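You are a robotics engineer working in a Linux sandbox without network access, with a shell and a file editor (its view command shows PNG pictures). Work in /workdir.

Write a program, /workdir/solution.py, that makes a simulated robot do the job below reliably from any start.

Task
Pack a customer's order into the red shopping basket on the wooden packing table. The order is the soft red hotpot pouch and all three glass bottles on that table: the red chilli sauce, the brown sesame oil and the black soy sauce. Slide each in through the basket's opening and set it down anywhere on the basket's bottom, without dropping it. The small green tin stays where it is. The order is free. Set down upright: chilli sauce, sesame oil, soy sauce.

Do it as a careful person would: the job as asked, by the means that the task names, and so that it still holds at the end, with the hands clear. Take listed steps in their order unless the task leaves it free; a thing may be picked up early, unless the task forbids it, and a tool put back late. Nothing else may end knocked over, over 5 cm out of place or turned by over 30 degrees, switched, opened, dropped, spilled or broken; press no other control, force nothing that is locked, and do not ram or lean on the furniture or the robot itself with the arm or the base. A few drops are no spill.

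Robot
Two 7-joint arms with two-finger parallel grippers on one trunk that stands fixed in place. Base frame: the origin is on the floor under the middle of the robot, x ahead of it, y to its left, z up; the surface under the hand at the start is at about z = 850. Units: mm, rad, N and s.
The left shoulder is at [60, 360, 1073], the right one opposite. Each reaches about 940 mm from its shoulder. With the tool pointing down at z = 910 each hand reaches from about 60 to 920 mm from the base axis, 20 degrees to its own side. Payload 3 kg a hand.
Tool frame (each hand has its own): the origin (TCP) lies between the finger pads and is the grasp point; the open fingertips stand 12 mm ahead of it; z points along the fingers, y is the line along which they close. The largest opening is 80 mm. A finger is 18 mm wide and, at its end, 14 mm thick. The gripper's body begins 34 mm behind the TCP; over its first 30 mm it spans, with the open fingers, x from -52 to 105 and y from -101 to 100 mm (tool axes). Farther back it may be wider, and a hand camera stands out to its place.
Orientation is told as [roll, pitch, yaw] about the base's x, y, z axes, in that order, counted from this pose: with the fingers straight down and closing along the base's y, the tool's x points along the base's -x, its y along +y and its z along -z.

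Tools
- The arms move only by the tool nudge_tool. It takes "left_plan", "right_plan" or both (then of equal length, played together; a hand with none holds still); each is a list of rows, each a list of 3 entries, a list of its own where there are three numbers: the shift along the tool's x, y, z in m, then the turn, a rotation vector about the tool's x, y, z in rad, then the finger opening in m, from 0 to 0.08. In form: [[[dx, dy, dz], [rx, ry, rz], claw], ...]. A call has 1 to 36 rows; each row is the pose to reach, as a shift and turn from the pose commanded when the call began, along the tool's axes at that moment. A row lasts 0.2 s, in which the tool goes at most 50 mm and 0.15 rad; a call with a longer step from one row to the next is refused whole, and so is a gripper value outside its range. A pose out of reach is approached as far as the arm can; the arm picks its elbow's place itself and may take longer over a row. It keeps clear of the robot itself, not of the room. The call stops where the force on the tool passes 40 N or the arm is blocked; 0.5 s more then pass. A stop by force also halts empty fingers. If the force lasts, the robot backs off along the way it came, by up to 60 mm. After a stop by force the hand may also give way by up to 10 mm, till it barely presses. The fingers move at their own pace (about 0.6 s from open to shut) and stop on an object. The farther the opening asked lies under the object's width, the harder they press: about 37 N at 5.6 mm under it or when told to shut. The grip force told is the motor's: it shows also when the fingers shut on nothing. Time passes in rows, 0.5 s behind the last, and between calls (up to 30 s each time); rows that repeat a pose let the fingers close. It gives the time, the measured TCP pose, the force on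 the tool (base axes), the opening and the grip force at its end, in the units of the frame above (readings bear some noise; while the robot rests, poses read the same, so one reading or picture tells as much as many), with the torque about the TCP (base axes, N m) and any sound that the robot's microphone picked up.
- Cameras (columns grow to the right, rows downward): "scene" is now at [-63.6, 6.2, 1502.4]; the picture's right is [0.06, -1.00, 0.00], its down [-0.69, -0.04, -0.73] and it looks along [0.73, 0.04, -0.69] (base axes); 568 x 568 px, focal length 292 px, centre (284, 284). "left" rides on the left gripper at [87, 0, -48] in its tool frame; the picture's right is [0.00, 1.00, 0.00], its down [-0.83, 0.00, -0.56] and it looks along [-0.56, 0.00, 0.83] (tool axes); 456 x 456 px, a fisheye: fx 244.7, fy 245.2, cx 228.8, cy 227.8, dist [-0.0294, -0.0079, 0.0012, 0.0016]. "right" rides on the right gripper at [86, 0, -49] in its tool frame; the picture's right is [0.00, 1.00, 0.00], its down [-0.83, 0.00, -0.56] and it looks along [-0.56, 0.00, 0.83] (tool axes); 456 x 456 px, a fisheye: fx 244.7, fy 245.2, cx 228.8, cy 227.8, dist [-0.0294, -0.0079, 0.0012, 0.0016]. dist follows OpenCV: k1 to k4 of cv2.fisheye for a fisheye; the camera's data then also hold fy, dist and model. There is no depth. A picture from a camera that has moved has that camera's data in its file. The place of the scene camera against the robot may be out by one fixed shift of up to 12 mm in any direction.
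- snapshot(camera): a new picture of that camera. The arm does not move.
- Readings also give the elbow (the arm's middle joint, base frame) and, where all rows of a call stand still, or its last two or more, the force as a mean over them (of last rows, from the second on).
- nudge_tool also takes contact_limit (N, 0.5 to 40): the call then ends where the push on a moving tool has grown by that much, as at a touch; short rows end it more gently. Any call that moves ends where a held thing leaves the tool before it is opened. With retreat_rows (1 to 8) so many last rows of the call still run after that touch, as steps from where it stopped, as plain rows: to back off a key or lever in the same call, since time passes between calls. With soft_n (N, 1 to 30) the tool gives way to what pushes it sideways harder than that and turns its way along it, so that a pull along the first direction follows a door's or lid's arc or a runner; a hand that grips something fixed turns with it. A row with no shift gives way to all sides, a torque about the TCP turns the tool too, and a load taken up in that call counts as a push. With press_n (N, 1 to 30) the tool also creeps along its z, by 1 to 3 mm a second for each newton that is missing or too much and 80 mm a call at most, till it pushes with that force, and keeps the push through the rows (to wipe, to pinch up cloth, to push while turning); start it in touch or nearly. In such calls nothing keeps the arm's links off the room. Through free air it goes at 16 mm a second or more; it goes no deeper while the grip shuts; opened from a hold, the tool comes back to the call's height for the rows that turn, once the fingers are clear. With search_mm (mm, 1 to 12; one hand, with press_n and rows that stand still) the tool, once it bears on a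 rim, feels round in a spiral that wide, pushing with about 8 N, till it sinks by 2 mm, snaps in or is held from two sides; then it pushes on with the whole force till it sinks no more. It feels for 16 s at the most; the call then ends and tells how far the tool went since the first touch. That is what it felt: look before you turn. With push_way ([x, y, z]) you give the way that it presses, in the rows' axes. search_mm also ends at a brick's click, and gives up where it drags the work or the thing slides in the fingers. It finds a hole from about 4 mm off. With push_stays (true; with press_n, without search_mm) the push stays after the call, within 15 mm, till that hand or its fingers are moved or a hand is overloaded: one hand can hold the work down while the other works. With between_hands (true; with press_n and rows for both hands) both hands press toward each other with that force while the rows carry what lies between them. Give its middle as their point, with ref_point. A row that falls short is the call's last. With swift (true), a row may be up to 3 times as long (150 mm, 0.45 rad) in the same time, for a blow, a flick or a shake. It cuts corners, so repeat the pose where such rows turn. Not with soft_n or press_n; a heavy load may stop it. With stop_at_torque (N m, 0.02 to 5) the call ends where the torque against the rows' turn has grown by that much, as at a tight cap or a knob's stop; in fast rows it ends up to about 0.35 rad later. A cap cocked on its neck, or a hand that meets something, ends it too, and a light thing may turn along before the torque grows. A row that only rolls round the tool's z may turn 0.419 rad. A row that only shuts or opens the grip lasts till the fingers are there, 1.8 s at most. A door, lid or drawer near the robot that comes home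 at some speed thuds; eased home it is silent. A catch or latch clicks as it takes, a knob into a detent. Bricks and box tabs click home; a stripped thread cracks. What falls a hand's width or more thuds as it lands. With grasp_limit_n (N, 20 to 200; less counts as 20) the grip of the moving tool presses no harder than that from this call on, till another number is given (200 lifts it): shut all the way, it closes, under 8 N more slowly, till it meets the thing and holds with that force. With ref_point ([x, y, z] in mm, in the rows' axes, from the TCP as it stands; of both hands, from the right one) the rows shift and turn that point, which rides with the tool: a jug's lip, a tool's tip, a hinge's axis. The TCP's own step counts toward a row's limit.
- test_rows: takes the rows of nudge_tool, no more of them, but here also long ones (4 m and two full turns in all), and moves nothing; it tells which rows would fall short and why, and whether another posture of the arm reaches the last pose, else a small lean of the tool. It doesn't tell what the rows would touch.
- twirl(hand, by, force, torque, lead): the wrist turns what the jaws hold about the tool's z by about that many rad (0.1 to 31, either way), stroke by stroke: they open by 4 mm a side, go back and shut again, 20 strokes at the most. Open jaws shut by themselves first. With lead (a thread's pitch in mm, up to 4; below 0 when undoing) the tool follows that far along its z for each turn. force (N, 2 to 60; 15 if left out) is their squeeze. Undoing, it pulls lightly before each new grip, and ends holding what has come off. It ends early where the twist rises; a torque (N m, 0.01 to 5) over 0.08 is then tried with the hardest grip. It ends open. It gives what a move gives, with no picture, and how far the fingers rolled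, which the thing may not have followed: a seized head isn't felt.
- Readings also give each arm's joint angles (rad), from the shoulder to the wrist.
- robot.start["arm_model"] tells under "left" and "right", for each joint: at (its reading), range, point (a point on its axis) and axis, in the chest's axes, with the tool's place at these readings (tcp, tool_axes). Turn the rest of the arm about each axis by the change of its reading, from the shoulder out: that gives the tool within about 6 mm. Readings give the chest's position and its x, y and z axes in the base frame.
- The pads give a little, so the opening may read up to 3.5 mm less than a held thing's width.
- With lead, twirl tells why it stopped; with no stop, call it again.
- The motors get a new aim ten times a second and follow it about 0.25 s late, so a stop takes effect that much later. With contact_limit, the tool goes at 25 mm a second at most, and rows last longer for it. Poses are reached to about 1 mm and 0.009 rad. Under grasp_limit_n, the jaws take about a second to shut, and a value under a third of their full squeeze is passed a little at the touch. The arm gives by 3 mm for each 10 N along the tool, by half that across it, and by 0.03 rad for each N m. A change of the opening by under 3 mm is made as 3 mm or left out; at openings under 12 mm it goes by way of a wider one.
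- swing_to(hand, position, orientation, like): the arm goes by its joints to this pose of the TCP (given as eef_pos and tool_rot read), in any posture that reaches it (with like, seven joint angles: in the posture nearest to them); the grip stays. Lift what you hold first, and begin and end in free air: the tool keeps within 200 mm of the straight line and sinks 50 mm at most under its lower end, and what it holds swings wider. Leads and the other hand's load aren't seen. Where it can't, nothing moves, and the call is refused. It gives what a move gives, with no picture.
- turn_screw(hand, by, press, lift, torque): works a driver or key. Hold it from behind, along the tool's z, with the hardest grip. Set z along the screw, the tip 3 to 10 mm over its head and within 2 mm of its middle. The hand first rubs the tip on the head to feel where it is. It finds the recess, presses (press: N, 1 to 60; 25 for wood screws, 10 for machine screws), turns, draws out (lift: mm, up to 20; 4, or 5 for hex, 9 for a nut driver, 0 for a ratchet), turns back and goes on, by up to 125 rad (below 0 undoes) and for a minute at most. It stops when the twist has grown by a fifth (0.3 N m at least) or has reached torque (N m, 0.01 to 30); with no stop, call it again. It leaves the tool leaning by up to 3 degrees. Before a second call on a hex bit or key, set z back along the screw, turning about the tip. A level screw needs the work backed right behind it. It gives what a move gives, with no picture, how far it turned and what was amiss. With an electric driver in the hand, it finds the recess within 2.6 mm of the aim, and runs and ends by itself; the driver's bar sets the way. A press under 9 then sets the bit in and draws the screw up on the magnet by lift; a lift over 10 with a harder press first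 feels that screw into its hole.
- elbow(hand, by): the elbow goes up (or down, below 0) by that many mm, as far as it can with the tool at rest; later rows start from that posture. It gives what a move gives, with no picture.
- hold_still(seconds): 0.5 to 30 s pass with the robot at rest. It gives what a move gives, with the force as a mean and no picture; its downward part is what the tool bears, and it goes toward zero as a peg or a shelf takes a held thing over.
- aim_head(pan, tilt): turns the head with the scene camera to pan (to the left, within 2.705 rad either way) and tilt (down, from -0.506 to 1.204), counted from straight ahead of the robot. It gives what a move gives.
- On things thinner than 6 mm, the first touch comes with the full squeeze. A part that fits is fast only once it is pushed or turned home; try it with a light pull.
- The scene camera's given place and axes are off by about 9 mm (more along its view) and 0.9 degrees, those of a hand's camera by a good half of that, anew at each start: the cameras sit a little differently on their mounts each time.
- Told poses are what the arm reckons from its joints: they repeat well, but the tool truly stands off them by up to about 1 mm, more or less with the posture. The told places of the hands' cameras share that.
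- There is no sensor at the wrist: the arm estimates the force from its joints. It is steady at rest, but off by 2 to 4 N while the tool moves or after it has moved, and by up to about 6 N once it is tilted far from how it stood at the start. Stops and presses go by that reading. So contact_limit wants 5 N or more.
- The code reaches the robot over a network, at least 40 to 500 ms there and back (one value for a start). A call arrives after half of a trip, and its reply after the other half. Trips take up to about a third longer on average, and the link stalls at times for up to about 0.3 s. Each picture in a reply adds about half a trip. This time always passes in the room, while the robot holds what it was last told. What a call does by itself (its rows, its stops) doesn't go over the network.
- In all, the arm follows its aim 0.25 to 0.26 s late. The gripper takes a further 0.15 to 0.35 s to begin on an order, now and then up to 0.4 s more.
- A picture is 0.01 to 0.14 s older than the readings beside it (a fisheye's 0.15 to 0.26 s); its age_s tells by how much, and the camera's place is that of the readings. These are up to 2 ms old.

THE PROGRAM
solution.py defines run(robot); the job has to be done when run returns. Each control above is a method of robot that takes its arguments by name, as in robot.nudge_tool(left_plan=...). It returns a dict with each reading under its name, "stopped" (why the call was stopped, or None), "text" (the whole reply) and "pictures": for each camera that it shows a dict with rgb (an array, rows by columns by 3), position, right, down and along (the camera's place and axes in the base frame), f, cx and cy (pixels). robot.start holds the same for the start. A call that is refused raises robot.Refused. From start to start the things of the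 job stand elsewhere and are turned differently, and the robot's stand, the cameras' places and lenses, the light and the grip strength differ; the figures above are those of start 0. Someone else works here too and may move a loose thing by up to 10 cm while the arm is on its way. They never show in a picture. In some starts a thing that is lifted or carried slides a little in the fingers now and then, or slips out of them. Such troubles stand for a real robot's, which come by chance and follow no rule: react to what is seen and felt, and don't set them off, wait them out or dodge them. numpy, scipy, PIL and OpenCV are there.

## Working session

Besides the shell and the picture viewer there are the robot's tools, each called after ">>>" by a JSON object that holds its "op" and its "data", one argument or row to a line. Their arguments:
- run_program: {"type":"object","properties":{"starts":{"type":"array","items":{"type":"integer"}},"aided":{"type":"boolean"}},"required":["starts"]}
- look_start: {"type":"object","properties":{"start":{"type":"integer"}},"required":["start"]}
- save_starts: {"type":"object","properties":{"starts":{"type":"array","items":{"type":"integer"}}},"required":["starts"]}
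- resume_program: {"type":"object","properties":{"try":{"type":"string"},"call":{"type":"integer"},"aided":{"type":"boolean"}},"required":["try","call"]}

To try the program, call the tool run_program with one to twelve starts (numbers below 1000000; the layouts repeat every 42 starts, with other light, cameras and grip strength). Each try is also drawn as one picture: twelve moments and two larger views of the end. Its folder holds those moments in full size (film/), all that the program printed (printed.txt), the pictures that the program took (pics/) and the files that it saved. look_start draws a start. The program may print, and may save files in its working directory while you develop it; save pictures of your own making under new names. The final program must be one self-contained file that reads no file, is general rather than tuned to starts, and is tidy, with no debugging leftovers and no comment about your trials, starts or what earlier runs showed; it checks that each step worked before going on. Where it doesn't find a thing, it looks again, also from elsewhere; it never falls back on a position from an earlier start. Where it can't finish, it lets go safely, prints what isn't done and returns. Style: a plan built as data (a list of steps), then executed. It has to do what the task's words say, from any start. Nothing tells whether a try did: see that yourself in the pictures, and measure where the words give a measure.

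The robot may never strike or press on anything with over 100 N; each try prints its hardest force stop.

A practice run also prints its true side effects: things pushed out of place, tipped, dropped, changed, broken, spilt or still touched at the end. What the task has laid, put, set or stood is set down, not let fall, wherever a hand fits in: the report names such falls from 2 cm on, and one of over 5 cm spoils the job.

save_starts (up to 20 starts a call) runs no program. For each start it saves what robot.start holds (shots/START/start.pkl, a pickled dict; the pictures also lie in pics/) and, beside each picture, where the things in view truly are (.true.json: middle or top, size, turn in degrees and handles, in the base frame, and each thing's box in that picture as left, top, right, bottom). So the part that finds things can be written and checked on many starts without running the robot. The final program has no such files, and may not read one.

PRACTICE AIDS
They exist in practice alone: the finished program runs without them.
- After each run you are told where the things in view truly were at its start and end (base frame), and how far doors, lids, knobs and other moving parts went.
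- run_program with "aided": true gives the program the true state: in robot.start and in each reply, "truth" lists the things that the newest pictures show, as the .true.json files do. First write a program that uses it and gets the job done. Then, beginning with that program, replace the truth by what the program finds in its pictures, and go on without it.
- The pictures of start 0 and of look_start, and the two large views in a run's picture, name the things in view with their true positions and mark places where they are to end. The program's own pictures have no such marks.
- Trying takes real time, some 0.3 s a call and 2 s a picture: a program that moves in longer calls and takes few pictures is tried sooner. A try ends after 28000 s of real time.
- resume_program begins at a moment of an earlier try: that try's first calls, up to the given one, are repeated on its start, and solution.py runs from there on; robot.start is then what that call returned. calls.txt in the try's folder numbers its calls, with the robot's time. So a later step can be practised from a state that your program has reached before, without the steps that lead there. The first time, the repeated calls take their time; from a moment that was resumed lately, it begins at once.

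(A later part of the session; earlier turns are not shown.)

View /workdir/v/m0.png

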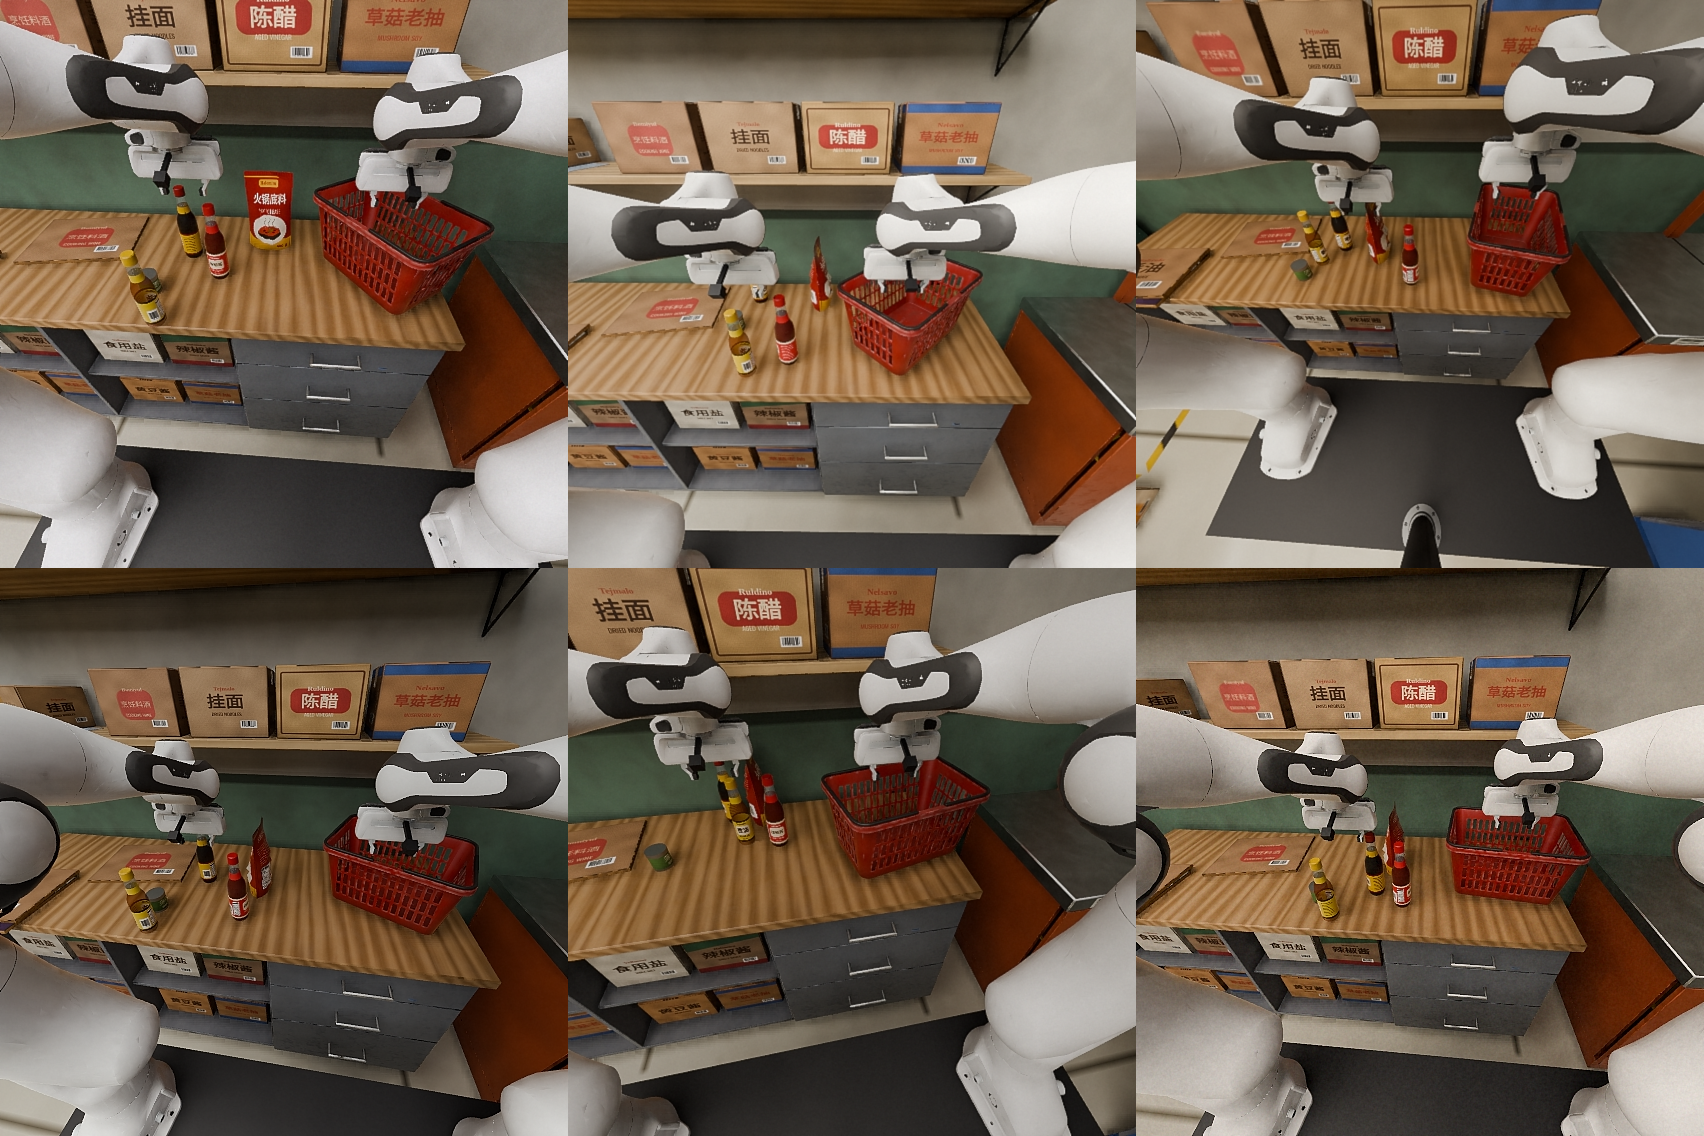

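View /workdir/v/m6.png

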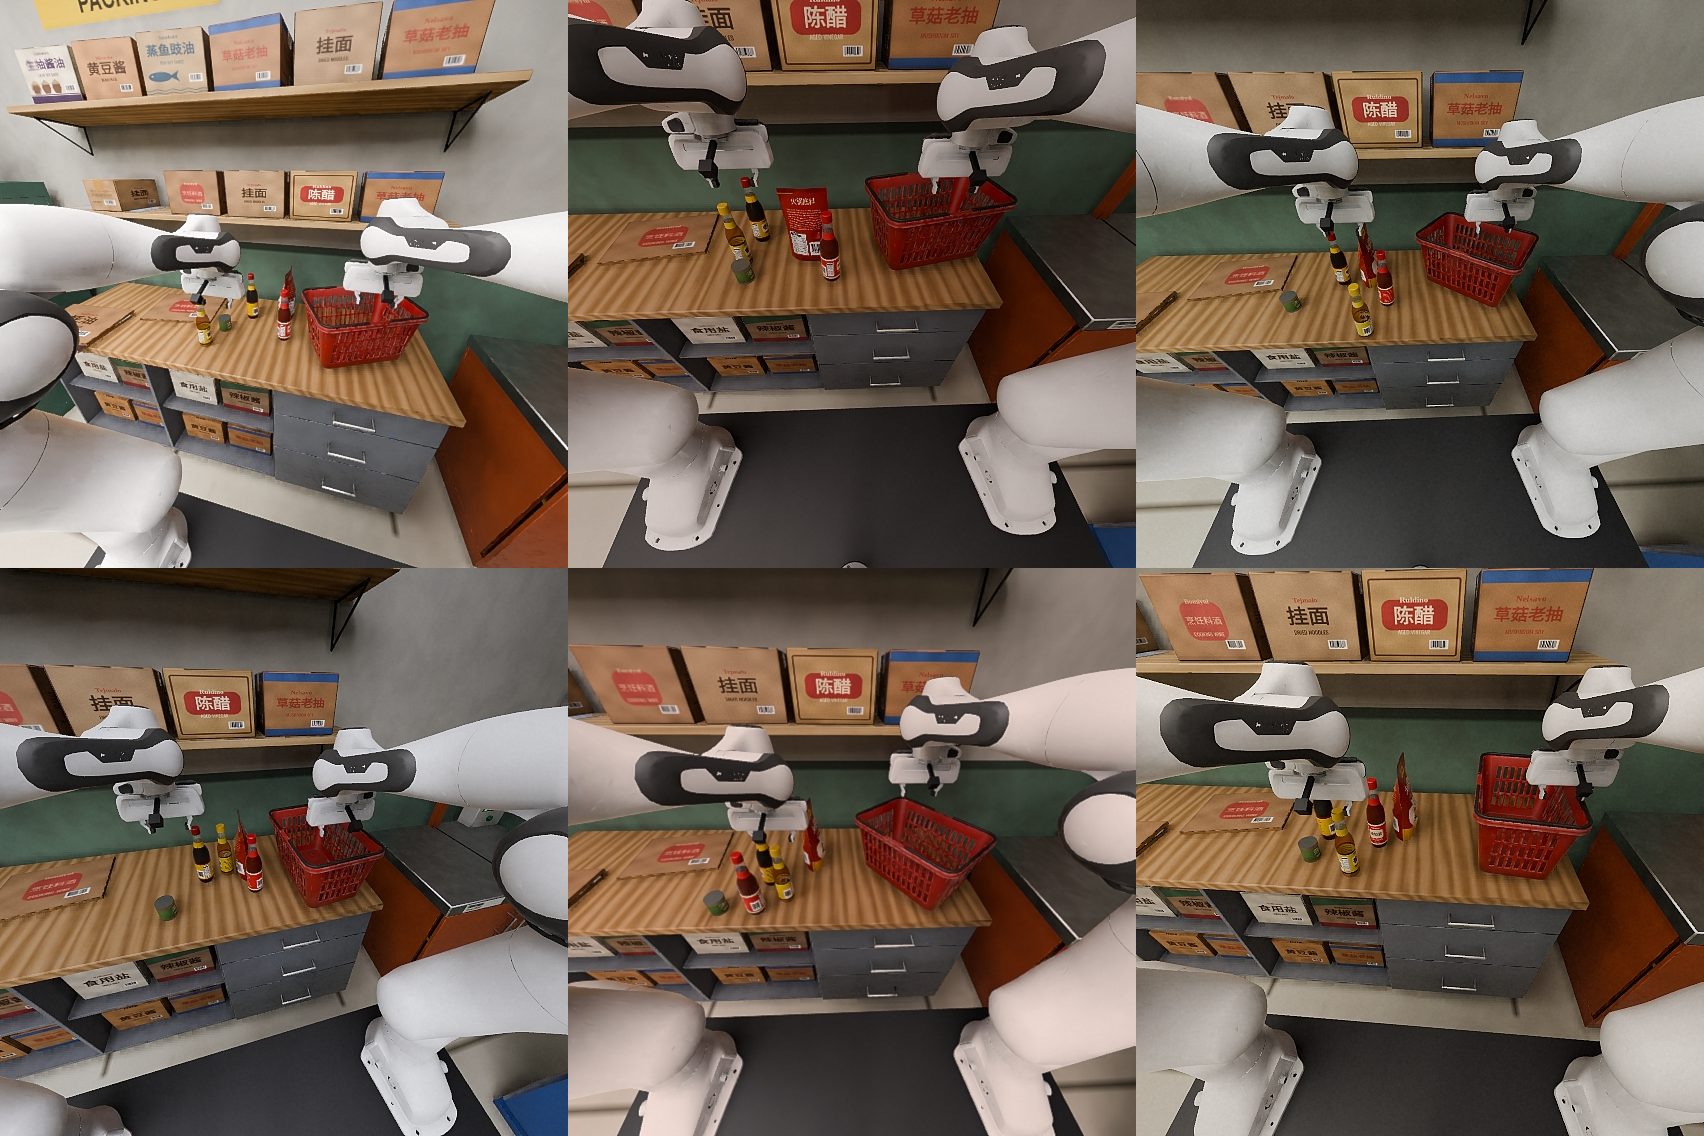

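View /workdir/v/m12.png

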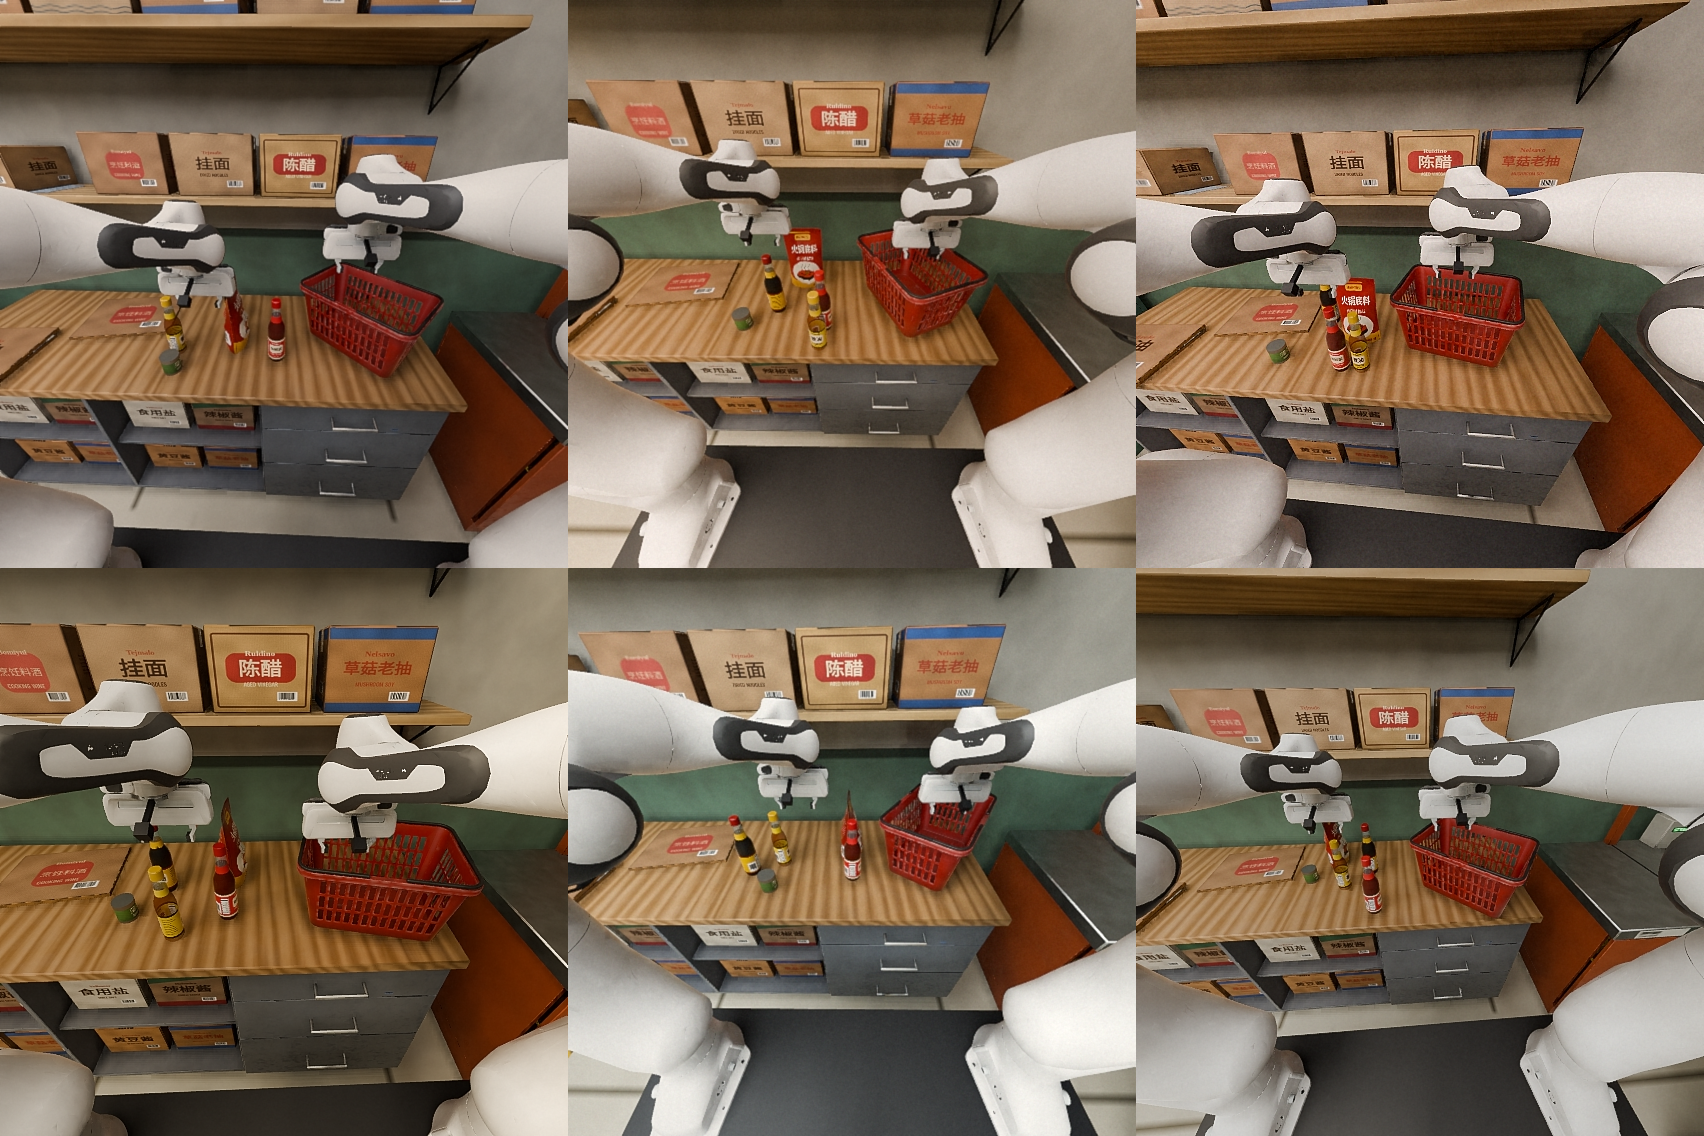

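>>> {"op": "save_starts", "data": {
  "starts": [20,21,22,23,24,25,26,27,28,29]
}}

```text
shots/20: start.pkl, pics/000_scene.true.json, pics/000_right.true.json, pics/000_left.true.json
shots/21: start.pkl, pics/000_scene.true.json, pics/000_right.true.json, pics/000_left.true.json
shots/22: start.pkl, pics/000_scene.true.json, pics/000_right.true.json, pics/000_left.true.json
shots/23: start.pkl, pics/000_scene.true.json, pics/000_right.true.json, pics/000_left.true.json
shots/24: start.pkl, pics/000_scene.true.json, pics/000_right.true.json, pics/000_left.true.json
shots/25: start.pkl, pics/000_scene.true.json, pics/000_right.true.json, pics/000_left.true.json
shots/26: start.pkl, pics/000_scene.true.json, pics/000_right.true.json, pics/000_left.true.json
shots/27: start.pkl, pics/000_scene.true.json, pics/000_right.true.json, pics/000_left.true.json
shots/28: start.pkl, pics/000_scene.true.json, pics/000_right.true.json, pics/000_left.true.json
shots/29: start.pkl, pics/000_scene.true.json, pics/000_right.true.json, pics/000_left.true.json
```

```bash
cd /workdir; cat > lib.py <<'E'
import json,pickle,glob,numpy as np,cv2
from PIL import Image
def truth(s):
    th={}
    for c in ['scene','left','right']:
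        for t in json.load(open(f'/workdir/shots/{s}/pics/000_{c}.true.json'))['things']: th[t['name']]=t
    return th
def start(s): return pickle.load(open(f'/workdir/shots/{s}/start.pkl','rb'))
def loadpic(png):
    d=json.load(open(png[:-4]+'.json'))
    for k in ('position','right','down','along','dist'):
        if k in d: d[k]=np.array(d[k],float)
    d['rgb']=np.array(Image.open(png).convert('RGB'))
    return d
def proj(p,X):
    R=np.array([p['right'],p['down'],p['along']]); c=(np.asarray(X,float)-p['position'])@R.T
    if p.get('model')=='fisheye':
        r=np.hypot(c[...,0],c[...,1])+1e-9; t=np.arctan2(r,c[...,2]); k=p['dist']
        td=t*(1+k[0]*t**2+k[1]*t**4+k[2]*t**6+k[3]*t**8)
        return np.stack([p['cx']+p['f']*td*c[...,0]/r,p['cy']+p['fy']*td*c[...,1]/r],-1)
    return np.stack([p['cx']+p['f']*c[...,0]/c[...,2],p['cy']+p['f']*c[...,1]/c[...,2]],-1)
def ray(p,uv):
    uv=np.asarray(uv,float)
    x=(uv[...,0]-p['cx'])/p['f']; y=(uv[...,1]-p['cy'])/p.get('fy',p['f'])
    R=np.array([p['right'],p['down'],p['along']])
    if p.get('model')=='fisheye':
        td=np.hypot(x,y)+1e-12; t=td.copy(); k=p['dist']
        for _ in range(8): t=td/(1+k[0]*t**2+k[1]*t**4+k[2]*t**6+k[3]*t**8)
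        d=np.stack([np.sin(t)*x/td,np.sin(t)*y/td,np.cos(t)],-1)
    else:
        d=np.stack([x,y,np.ones_like(x)],-1); d/=np.linalg.norm(d,axis=-1,keepdims=True)
    return d@R
def onplane(p,uv,ax,val):
    d=ray(p,uv); t=(val-p['position'][ax])/d[...,ax]
    return p['position']+d*t[...,None]
def sample(p,X):
    uv=proj(p,X).astype(np.float32)
    return cv2.remap(p['rgb'],uv[...,0],uv[...,1],cv2.INTER_CUBIC)
def montage(ims,n,path):
    h=max(i.shape[0] for i in ims); w=max(i.shape[1] for i in ims); m=(len(ims)+n-1)//n
    o=np.zeros((h*m,w*n,3),np.uint8)
    for k,i in enumerate(ims):
        if i.ndim==2: i=np.dstack([i]*3)
        o[h*(k//n):h*(k//n)+i.shape[0],w*(k%n):w*(k%n)+i.shape[1]]=i
    Image.fromarray(o).save(path)
E
python3 - <<'E'
from lib import *
for s in range(30):
    th=truth(s)
    f=lambda n:(tuple(int(v) for v in th[n]['centre'][:2])) if n in th else None
    st=start(s); p=st['pictures']
    print(s,'B',f('shopping basket'),th['shopping basket']['yaw'],'C',f('chilli sauce bottle'),'S',f('sesame oil bottle'),'Y',f('soy sauce bottle'),'P',f('hotpot base pouch'),th['hotpot base pouch']['yaw'],'T',f('mint tin'),'cart',f('small dark soy carton'), p['scene']['position'].round(),round(p['scene']['f']),p['left']['f'])
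E
```

```text
0 B (713, -265) -144.0 C (661, 257) S (452, 391) Y (765, 375) P (843, 110) -92.0 T (570, 452) cart (900, -200) [ -64.    6. 1502.] 292 244.7
1 B (688, -176) -45.0 C (564, 223) S (513, 343) Y (897, 414) P (890, 150) 0.0 T (710, 450) cart None [ -54.    2. 1522.] 267 244.7
2 B (634, -303) 166.0 C (512, 71) S (607, 460) Y (708, 386) P (675, 221) 2.0 T (520, 506) cart (850, -250) [ -68.    4. 1495.] 220 244.7
3 B (680, -255) 64.0 C (520, 255) S (427, 536) Y (697, 437) P (684, 219) -180.0 T (520, 555) cart None [ -56.   17. 1521.] 250 244.7
4 B (679, -307) -77.0 C (771, 84) S (799, 197) Y (943, 250) P (950, 148) 1.0 T (719, 450) cart (900, -250) [ -63.  -19. 1506.] 294 244.7
5 B (716, -242) 83.0 C (570, 128) S (490, 361) Y (623, 232) P (783, 187) -179.0 T (570, 428) cart (900, -200) [ -56.    8. 1517.] 250 244.7
6 B (755, -113) 113.0 C (747, 200) S (622, 533) Y (882, 402) P (938, 224) 178.0 T (747, 500) cart None [ -52.   26. 1537.] 220 244.7
7 B (727, -305) 103.0 C (570, 53) S (655, 376) Y (806, 342) P (690, 132) 88.0 T (570, 353) cart None [ -66.   -3. 1498.] 252 244.7
8 B (703, -258) -127.0 C (572, 112) S (412, 177) Y (715, 325) P (737, 200) 0.0 T (557, 500) cart (850, -200) [ -61.   -3. 1507.] 214 244.7
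9 B (653, -348) 6.0 C (630, -84) S (760, 21) Y (737, 110) P (750, -62) 0.0 T (570, 238) cart None [ -59.  -26. 1517.] 230 244.7
10 B (619, -268) -142.0 C (452, 319) S (501, 223) Y (589, 299) P (712, 139) 0.0 T (454, 450) cart (850, -250) [ -59.   -3. 1511.] 222 244.7
11 B (746, -266) -7.0 C (708, 208) S (558, 272) Y (740, 398) P (800, 124) 0.0 T (620, 424) cart None [ -62.    8. 1504.] 283 244.7
12 B (709, -278) 46.0 C (605, 44) S (621, 414) Y (819, 248) P (685, 203) 2.0 T (533, 400) cart (900, -300) [ -52.    3. 1528.] 239 244.7
13 B (661, -237) 23.0 C (520, 95) S (433, 103) Y (612, 289) P (783, 196) -89.0 T (520, 395) cart (850, -250) [ -59.    0. 1510.] 229 244.7
14 B (670, -62) 77.0 C (501, 340) S (500, 267) Y (743, 470) P (650, 312) -91.0 T (520, 579) cart (850, -250) [ -53.    9. 1526.] 240 244.7
15 B (583, -282) -102.0 C (569, 150) S (493, 292) Y (697, 366) P (749, 150) 0.0 T (569, 450) cart None [ -55.   -5. 1520.] 295 244.7
16 B (692, -307) -35.0 C (577, 15) S (655, 296) Y (605, 409) P (700, 21) 0.0 T (520, 321) cart (850, -250) [ -60.    0. 1509.] 232 244.7
17 B (619, -248) 52.0 C (515, 144) S (653, 288) Y (755, 183) P (842, 354) 0.0 T (709, 450) cart None [ -55.   -7. 1519.] 215 244.7
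18 B (655, -369) -179.0 C (547, -4) S (693, 73) Y (449, 86) P (700, -6) 0.0 T (520, 294) cart None [ -62.  -32. 1514.] 232 244.7
19 B (610, -264) 89.0 C (543, 150) S (581, 237) Y (698, 354) P (723, 150) 0.0 T (543, 450) cart None [ -60.    4. 1508.] 216 244.7Traceback (most recent call last):
  File "<stdin>", line 6, in <module>
KeyError: 'shopping basket'
```

```bash
cd /workdir; python3 - <<'E'
from lib import *
for s in range(20,30):
    th=truth(s)
    f=lambda n:(tuple(int(v) for v in th[n]['centre'][:2])+(th[n]['yaw'],)) if n in th else None
    st=start(s); p=st['pictures']
    print(s,'B',f('shopping basket'),'C',f('chilli sauce bottle'),'S',f('sesame oil bottle'),'Y',f('soy sauce bottle'),'P',f('hotpot base pouch'),'T',f('mint tin'),'cart',f('small dark soy carton'), p['scene']['position'].round(),round(p['scene']['f']), st['head pan, tilt'],st['left_eef_pos'],st['right_eef_pos'])
montage([cv2.resize(start(s)['pictures']['scene']['rgb'],(426,426),interpolation=cv2.INTER_AREA) for s in range(20,30)],4,'v/a.png')
E
```

```text
20 B None C (537, 281, 87.0) S (639, 421, 171.0) Y (796, 460, 87.0) P (750, 278, 0.0) T (570, 578, 0.0) cart None [ -55.   26. 1528.] 288 [0.237, 0.513] [462.2, 402.9, 1163.0] [334.3, -31.0, 1136.5]
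21 B (723, -192, -26.0) C (533, 297, -179.0) S (459, 536, -89.0) Y (675, 491, 16.0) P (750, 229, 0.0) T (570, 529, 0.0) cart None [ -68.   20. 1498.] 279 [0.204, 0.805] [499.0, 367.6, 1213.7] [513.9, -144.7, 1130.9]
22 B (658, -171, -110.0) C (560, 150, 0.0) S (482, 167, -178.0) Y (700, 259, -72.0) P (740, 150, 0.0) T (560, 450, 0.0) cart (850, -250, -91.0) [ -59.   -4. 1510.] 263 [-0.038, 0.677] [567.4, 333.7, 1174.0] [595.6, -152.3, 1145.6]
23 B (656, -254, -26.0) C (417, 150, 0.0) S (552, 319, -84.0) Y (651, 423, -156.0) P (597, 150, 0.0) T (417, 450, 0.0) cart (850, -250, -91.0) [ -55.   10. 1520.] 212 [0.091, 0.588] [516.3, 325.0, 1163.5] [587.2, -245.2, 1186.0]
24 B (588, -254, 82.0) C (499, 203, -179.0) S (485, 337, 96.0) Y (556, 574, 96.0) P (633, 200, 0.0) T (453, 500, 0.0) cart (850, -200, -91.0) [ -54.   11. 1524.] 247 [0.099, 0.548] [515.3, 301.9, 1228.4] [632.8, -152.4, 1177.8]
25 B (805, -170, 90.0) C (605, -61, 92.0) S (547, 384, 94.0) Y (777, 402, 162.0) P (865, 150, 0.0) T (685, 450, 0.0) cart (900, -250, -91.0) [ -53.   20. 1529.] 217 [0.175, 0.51] [544.9, 286.0, 1131.3] [566.8, -169.9, 1216.4]
26 B (690, -335, 90.0) C (492, -144, -87.0) S (599, 200, -175.0) Y (473, 236, 75.0) P (750, -15, 0.0) T (570, 285, 0.0) cart None [ -53.   -9. 1524.] 222 [-0.084, 0.55] [652.7, 138.4, 1167.1] [502.6, -373.3, 1137.4]
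27 B (740, -133, 77.0) C (618, 165, -89.0) S (904, 313, 180.0) Y (816, 438, 90.0) P (853, 192, -1.0) T (688, 400, 0.0) cart None [ -59.    3. 1510.] 223 [0.031, 0.681] [469.5, 331.8, 1215.0] [548.6, -166.4, 1129.3]
28 B (722, -344, -104.0) C (506, 60, 177.0) S (541, 172, 82.0) Y (897, 329, -102.0) P (800, 21, 0.0) T (620, 321, 0.0) cart None [ -65.   -6. 1500.] 238 [-0.058, 0.778] [571.7, 184.0, 1218.7] [556.2, -261.7, 1227.7]
29 B (699, 19, -170.0) C (581, 266, 90.0) S (521, 524, 92.0) Y (877, 483, -108.0) P (750, 313, 0.0) T (570, 613, 0.0) cart None [ -69.   41. 1507.] 212 [0.41, 0.714] [431.1, 349.1, 1187.0] [485.2, -0.7, 1189.1]
```

View /workdir/v/a.png

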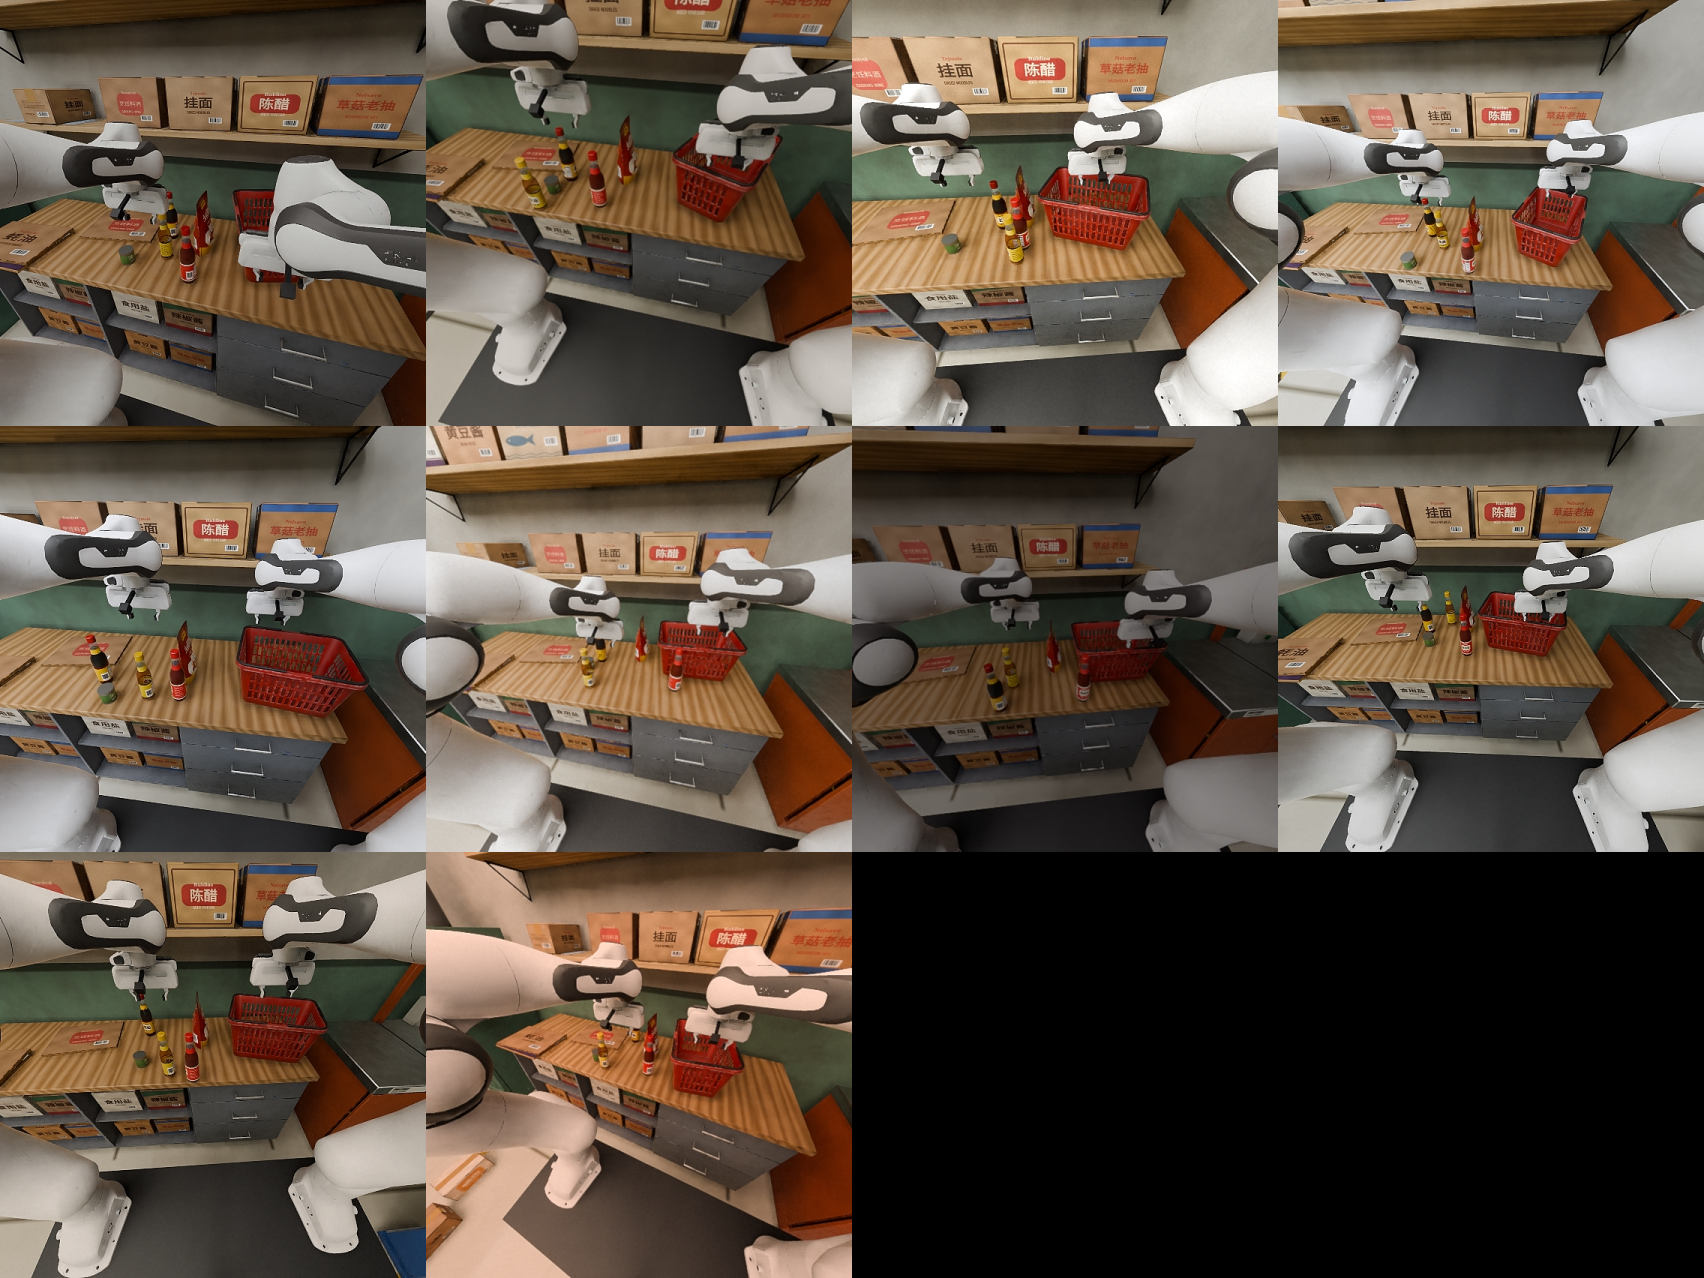

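```bash
cd /workdir; python3 - <<'E'
from lib import *
ims=[]
for s in [0,23,24,1]:
    st=start(s); p=st['pictures']['scene']
    xs=np.arange(1200,200,-2.5); ys=np.arange(1100,-700,-2.5)
    X=np.stack(np.broadcast_arrays(xs[:,None],ys[None,:],850.),-1)
    im=sample(p,X).copy()
    for x in range(300,1200,100):
        r=int((1200-x)/2.5); cv2.line(im,(0,r),(20,r),(255,255,0)); cv2.putText(im,str(x),(22,r+4),0,0.4,(255,255,0))
    for y in range(-600,1100,200):
        c=int((1100-y)/2.5); cv2.line(im,(c,0),(c,15),(255,255,0)); cv2.putText(im,str(y),(c-10,28),0,0.4,(255,255,0))
    ims.append(im)
montage(ims,2,'v/a.png')
E
```

```text
(no output)
```

View /workdir/v/a.png

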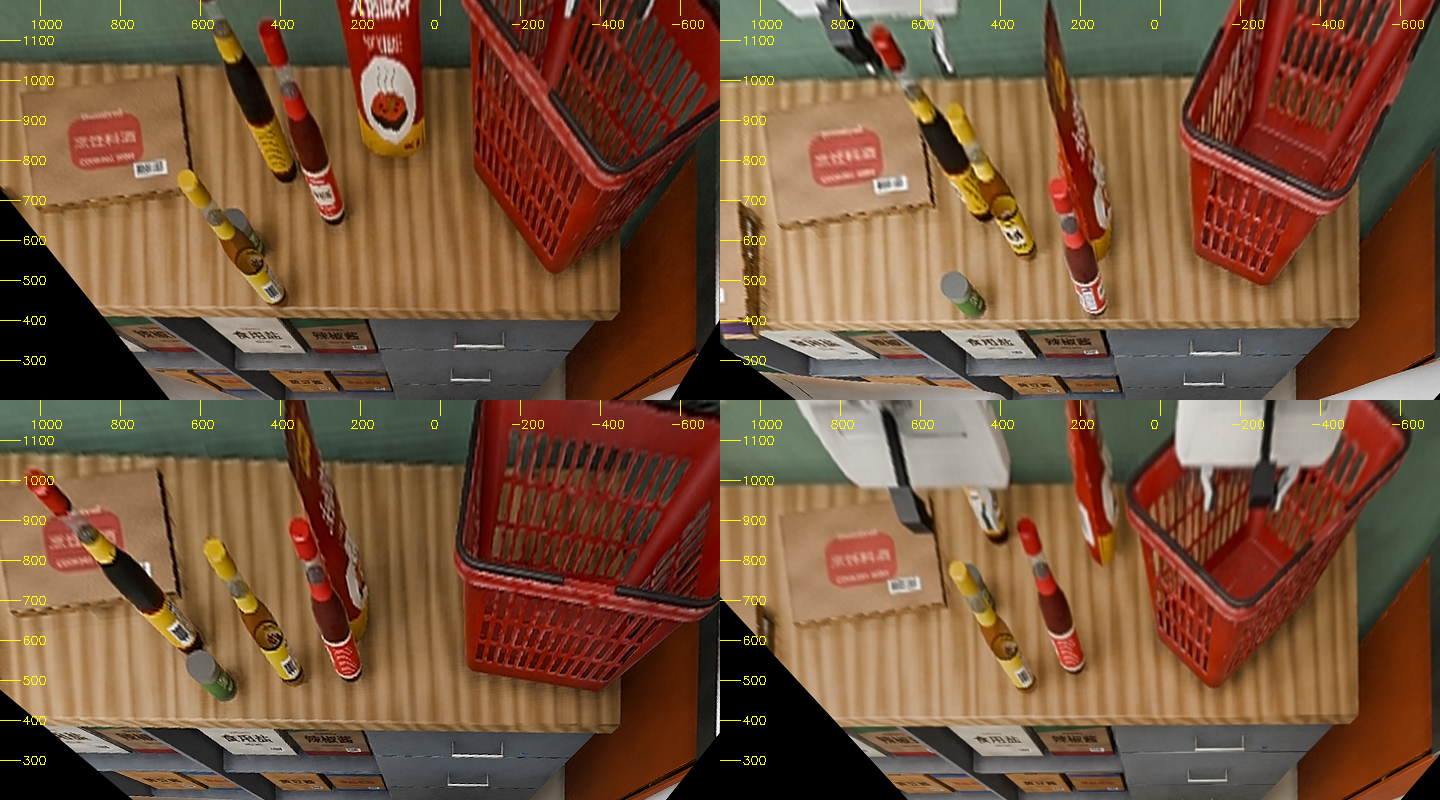

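```bash
cd /workdir; cat > base.py <<'E'
import numpy as np, pickle
from scipy.spatial.transform import Rotation as Rot
DOWN=np.diag([-1.,1,-1])
def att(a,t):
    return np.array([[np.cos(t)*np.cos(a),np.sin(a),np.sin(t)*np.cos(a)],[np.cos(t)*np.sin(a),-np.cos(a),np.sin(t)*np.sin(a)],[np.sin(t),0,-np.cos(t)]])
class Bot:
    def __init__(s,robot):
        s.r=robot; s.last=dict(robot.start); s.log=[]
        s.cmd={h:(np.array(s.last[h+'_eef_pos']),s.rot(h)) for h in('left','right')}
        s.claw={'left':.08,'right':.08}
    def rot(s,h): return Rot.from_euler('xyz',s.last[h+'_tool_rot']).as_matrix()@DOWN
    def pos(s,h): return np.array(s.last[h+'_eef_pos'])
    def note(s,r,tag=''):
        s.last.update(r); s.log.append((tag,r)); return r
    def rows(s,h,poses,step=45,turn=.14,claw=None):
        p0,R0=s.cmd[h]; rows=[]; p,R=p0,R0
        for q,Q in poses:
            q=np.array(q,float); rv=Rot.from_matrix(R.T@Q).as_rotvec()
            n=max(1,int(np.ceil(max(np.linalg.norm(q-p)/step,np.linalg.norm(rv)/turn))))
            for i in range(1,n+1):
                rows.append((p+(q-p)*i/n,R@Rot.from_rotvec(rv*i/n).as_matrix()))
            p,R=q,Q
        return rows
    def plan(s,h,rows):
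        p0,R0=s.cmd[h]
        return [[(R0.T@(p-p0)/1000).tolist(),Rot.from_matrix(R0.T@R).as_rotvec().tolist(),s.claw[h]] for p,R in rows]
    def go(s,h,poses,claw=None,step=45,turn=.14,**kw):
        if claw is not None: s.claw[h]=claw
        rows=s.rows(h,poses,step,turn)
        while rows:
            part,rows=rows[:36],rows[36:]
            r=s.note(s.r.nudge_tool(**{h+'_plan':s.plan(h,part)},**kw),h)
            s.cmd[h]=part[-1]
            err=np.linalg.norm(s.pos(h)-part[-1][0])
            print(h,'->',part[-1][0].round(),'at',s.pos(h),'rot err %.3f'%Rot.from_matrix(s.rot(h).T@part[-1][1]).magnitude(),'q',r[h+'_joint angles'],'F',r[h+'_force'],'gap',r[h+'_finger_gap'],r['stopped'],list(r.get('pictures',{})),r['clock'])
            if r['stopped'] or err>8:
                s.cmd[h]=(s.pos(h),s.rot(h)); print(r['text']); break
        return r
    def save(s): pickle.dump((s.r.start,s.log),open('log.pkl','wb'))
E
cat base.py > solution.py; cat >> solution.py <<'E'
def run(robot):
    b=Bot(robot); rad=np.radians
    print([a for a in dir(robot) if not a.startswith('_')])
    for h,sg in(('left',1),('right',-1)):
        p=b.pos(h)
        r=b.go(h,[([p[0]-20,p[1],1260],DOWN),([430,sg*330,1280],DOWN)])
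        print(r['text'])
        b.go(h,[([430,sg*330,1280],att(sg*np.pi/2,0)),([480,sg*330,1280],att(0,rad(20))),([520,sg*300,1280],att(0,rad(45)))])
    r=b.note(robot.snapshot(camera='scene')); print(r['text'])
    h='left'
    t=robot.test_rows(left_plan=b.plan(h,[(np.array([600,0,1340.]),att(rad(-35),rad(45))),(np.array([650,-400,1340.]),att(rad(-50),rad(45)))])); print(t)
    b.go(h,[([600,300,1400],att(0,rad(80)))])
    b.go(h,[([600,300,1200],att(0,rad(100)))])
    b.go(h,[([600,300,1300],att(0,rad(45)))])
    b.go(h,[([600,100,1300],att(rad(-20),rad(45)))])
    b.go(h,[([600,100,1300],att(rad(-20),rad(45)))]*4,claw=0)
    b.go(h,[([600,100,1300],att(rad(-20),rad(45)))]*4,claw=0.08)
    b.go(h,[([600,100,1300],att(rad(20),rad(45)))])
    b.go(h,[([620,257,1200],att(0,rad(45)))])
    b.go(h,[([650,257,1140],att(0,rad(45)))])
    h='right'
    b.go(h,[([600,-300,1400],att(0,rad(80)))])
    b.go(h,[([600,-300,1200],att(0,rad(100)))])
    b.go(h,[([600,-300,1300],att(0,rad(45)))])
    r=b.note(robot.aim_head(pan=0.,tilt=0.4)); print(r['text'],list(r['pictures']))
    b.save()
E
```

```text
(no output)
```

>>> {"op": "run_program", "data": {
  "starts": [0],
  "aided": true
}}

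```text
start 0: the program ran to its end; ended at 47 s after 19 calls; force stops 0; side effects: none; picture: runs/003_start0/film.png
truly, at the start (base frame, mm): chilli sauce bottle middle [661.0, 257.0, 975.0], turned -90.0 degrees; basket top [713.0, -265.0, 854.0], turned -144.0 degrees; sesame oil bottle middle [452.0, 391.0, 968.0], turned 90.0 degrees; hotpot base pouch middle [843.0, 110.0, 985.0], turned -92.0 degrees; soy sauce bottle middle [765.0, 375.0, 975.0], turned 176.0 degrees; shopping basket right handle middle [583.0, -361.0, 1084.0], turned to 90.0 degrees (shut 90.0, open -12.0); shopping basket middle [713.0, -265.0, 965.0], turned -144.0 degrees; shopping basket left handle middle [844.0, -171.0, 1084.0], turned to 90.0 degrees (shut 90.0, open -12.0); mint tin middle [570.0, 452.0, 883.0], turned 0.0 degrees; small dark soy carton middle [900.0, -200.0, 1470.0], turned -91.0 degrees; small noodle carton middle [900.0, 360.0, 1470.0], turned -86.0 degrees
truly, at the end (base frame, mm): chilli sauce bottle middle [661.0, 257.0, 975.0], turned -90.0 degrees; basket top [713.0, -265.0, 854.0], turned -144.0 degrees; sesame oil bottle middle [452.0, 391.0, 968.0], turned 90.0 degrees; hotpot base pouch middle [843.0, 110.0, 985.0], turned -92.0 degrees; soy sauce bottle middle [765.0, 375.0, 975.0], turned 176.0 degrees; shopping basket right handle middle [583.0, -361.0, 1084.0], turned to 90.0 degrees (shut 90.0, open -12.0); mint tin middle [570.0, 452.0, 883.0], turned 0.0 degrees; shopping basket left handle middle [844.0, -171.0, 1084.0], turned to 90.0 degrees (shut 90.0, open -12.0); shopping basket middle [713.0, -265.0, 965.0], turned -144.0 degrees; small dark soy carton middle [900.0, -200.0, 1470.0], turned -91.0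 degrees; small noodle carton middle [900.0, 360.0, 1470.0], turned -86.0 degrees
truly, parts that move: shopping basket right handle turns from 90 (shut) to -12 (open) degrees: 90 at the start, 90 to 90 on the way, 90 at the end; shopping basket left handle turns from 90 (shut) to -12 (open) degrees: 90 at the start, 90 to 90 on the way, 90 at the end
.] at [ 619.6  257.7 1199.5] rot err 0.006 q [1.21, -0.51, -0.929, 2.285, -1.087, 0.592, -2.203] F [-1.3, 0.8, 2.7] gap 80.0 None [] 36.8
left -> [ 650.  257. 1140.] at [ 650.1  257.8 1140. ] rot err 0.002 q [1.286, -0.295, -1.115, 2.276, -1.073, 0.36, -2.157] F [-1.3, 0.1, 2.3] gap 80.0 None [] 38.2
right -> [ 600. -300. 1400.] at [ 600.2 -299.  1399.8] rot err 0.005 q [0.298, -0.459, -0.276, 2.171, -1.421, 0.07, -1.836] F [2.3, -2.4, -0.4] gap 80.0 None [] 40.3
right -> [ 600. -300. 1200.] at [ 600.6 -299.7 1218.3] rot err 0.032 q [1.211, -0.78, -1.002, 2.545, -2.859, 0.848, -0.887] F [2.1, -3.4, 0.8] gap 80.0 None [] 42.9
clock: 42.9
left_eef_pos: [649.9, 257.8, 1140.0]
left_tool_rot: [0.0, 0.785, 3.14]
left_force: [-1.5, 1.5, 3.6]
left_wrist_torque: [-0.26, 0.0, 0.19]
left_finger_gap: 80.0
left_grasp_force: 0.1
left_joint angles: [1.285, -0.295, -1.115, 2.276, -1.075, 0.361, -2.157]
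left_elbow: [115.0, 435.8, 1386.0]
right_eef_pos: [600.6, -299.7, 1218.3]
right_tool_rot: [-3.128, 1.428, 0.01]
right_force: [2.1, -3.4, 0.8]
right_wrist_torque: [0.05, 0.51, -0.14]
right_finger_gap: 80.0
right_grasp_force: 0.1
right_joint angles: [1.211, -0.78, -1.002, 2.545, -2.859, 0.848, -0.887]
right_elbow: [58.2, -563.0, 1329.0]
right hand out of reach, approached as far as the arm can: row 5 (row 5: joint 5 at its end (1 is at the shoulder); short by 18.0 mm and 0.035 rad)
right joints allow a turn about the tool's z of: [3.316, -2.793]
chest position: [0.1, -0.0, 1073.1]
chest axes: [[1.0, 0.0001, 0.0], [-0.0001, 1.0, 0.0001], [0.0, -0.0001, 1.0]]
head pan, tilt: [0.061, 0.757]
right -> [ 600. -300. 1300.] at [ 600.  -299.8 1300.4] rot err 0.007 q [1.124, -0.649, -0.771, 2.166, -0.916, 0.833, -2.433] F [2.5, -2.1, -0.8] gap 80.0 None [] 45.3
clock: 46.9
left_eef_pos: [649.9, 258.1, 1139.9]
left_tool_rot: [0.0, 0.785, 3.14]
left_force: [-1.1, 1.3, 2.4]
left_wrist_torque: [-0.12, -0.2, 0.2]
left_finger_gap: 80.0
left_grasp_force: 0.2
left_joint angles: [1.285, -0.295, -1.115, 2.276, -1.075, 0.361, -2.157]
left_elbow: [115.0, 435.8, 1386.0]
right_eef_pos: [600.0, -299.3, 1300.4]
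right_tool_rot: [0.003, 0.784, -3.137]
right_force: [2.3, -2.2, 0.1]
right_wrist_torque: [0.25, 0.41, -0.04]
right_finger_gap: 80.0
right_grasp_force: 0.0
right_joint angles: [1.122, -0.649, -0.771, 2.169, -0.922, 0.826, -2.429]
right_elbow: [49.0, -515.0, 1360.1]
chest position: [-0.0, 0.1, 1073.1]
chest axes: [[1.0, 0.0, 0.0], [0.0, 1.0, 0.0], [0.0, 0.0, 1.0]]
head pan, tilt: [0.0, 0.401] []
```

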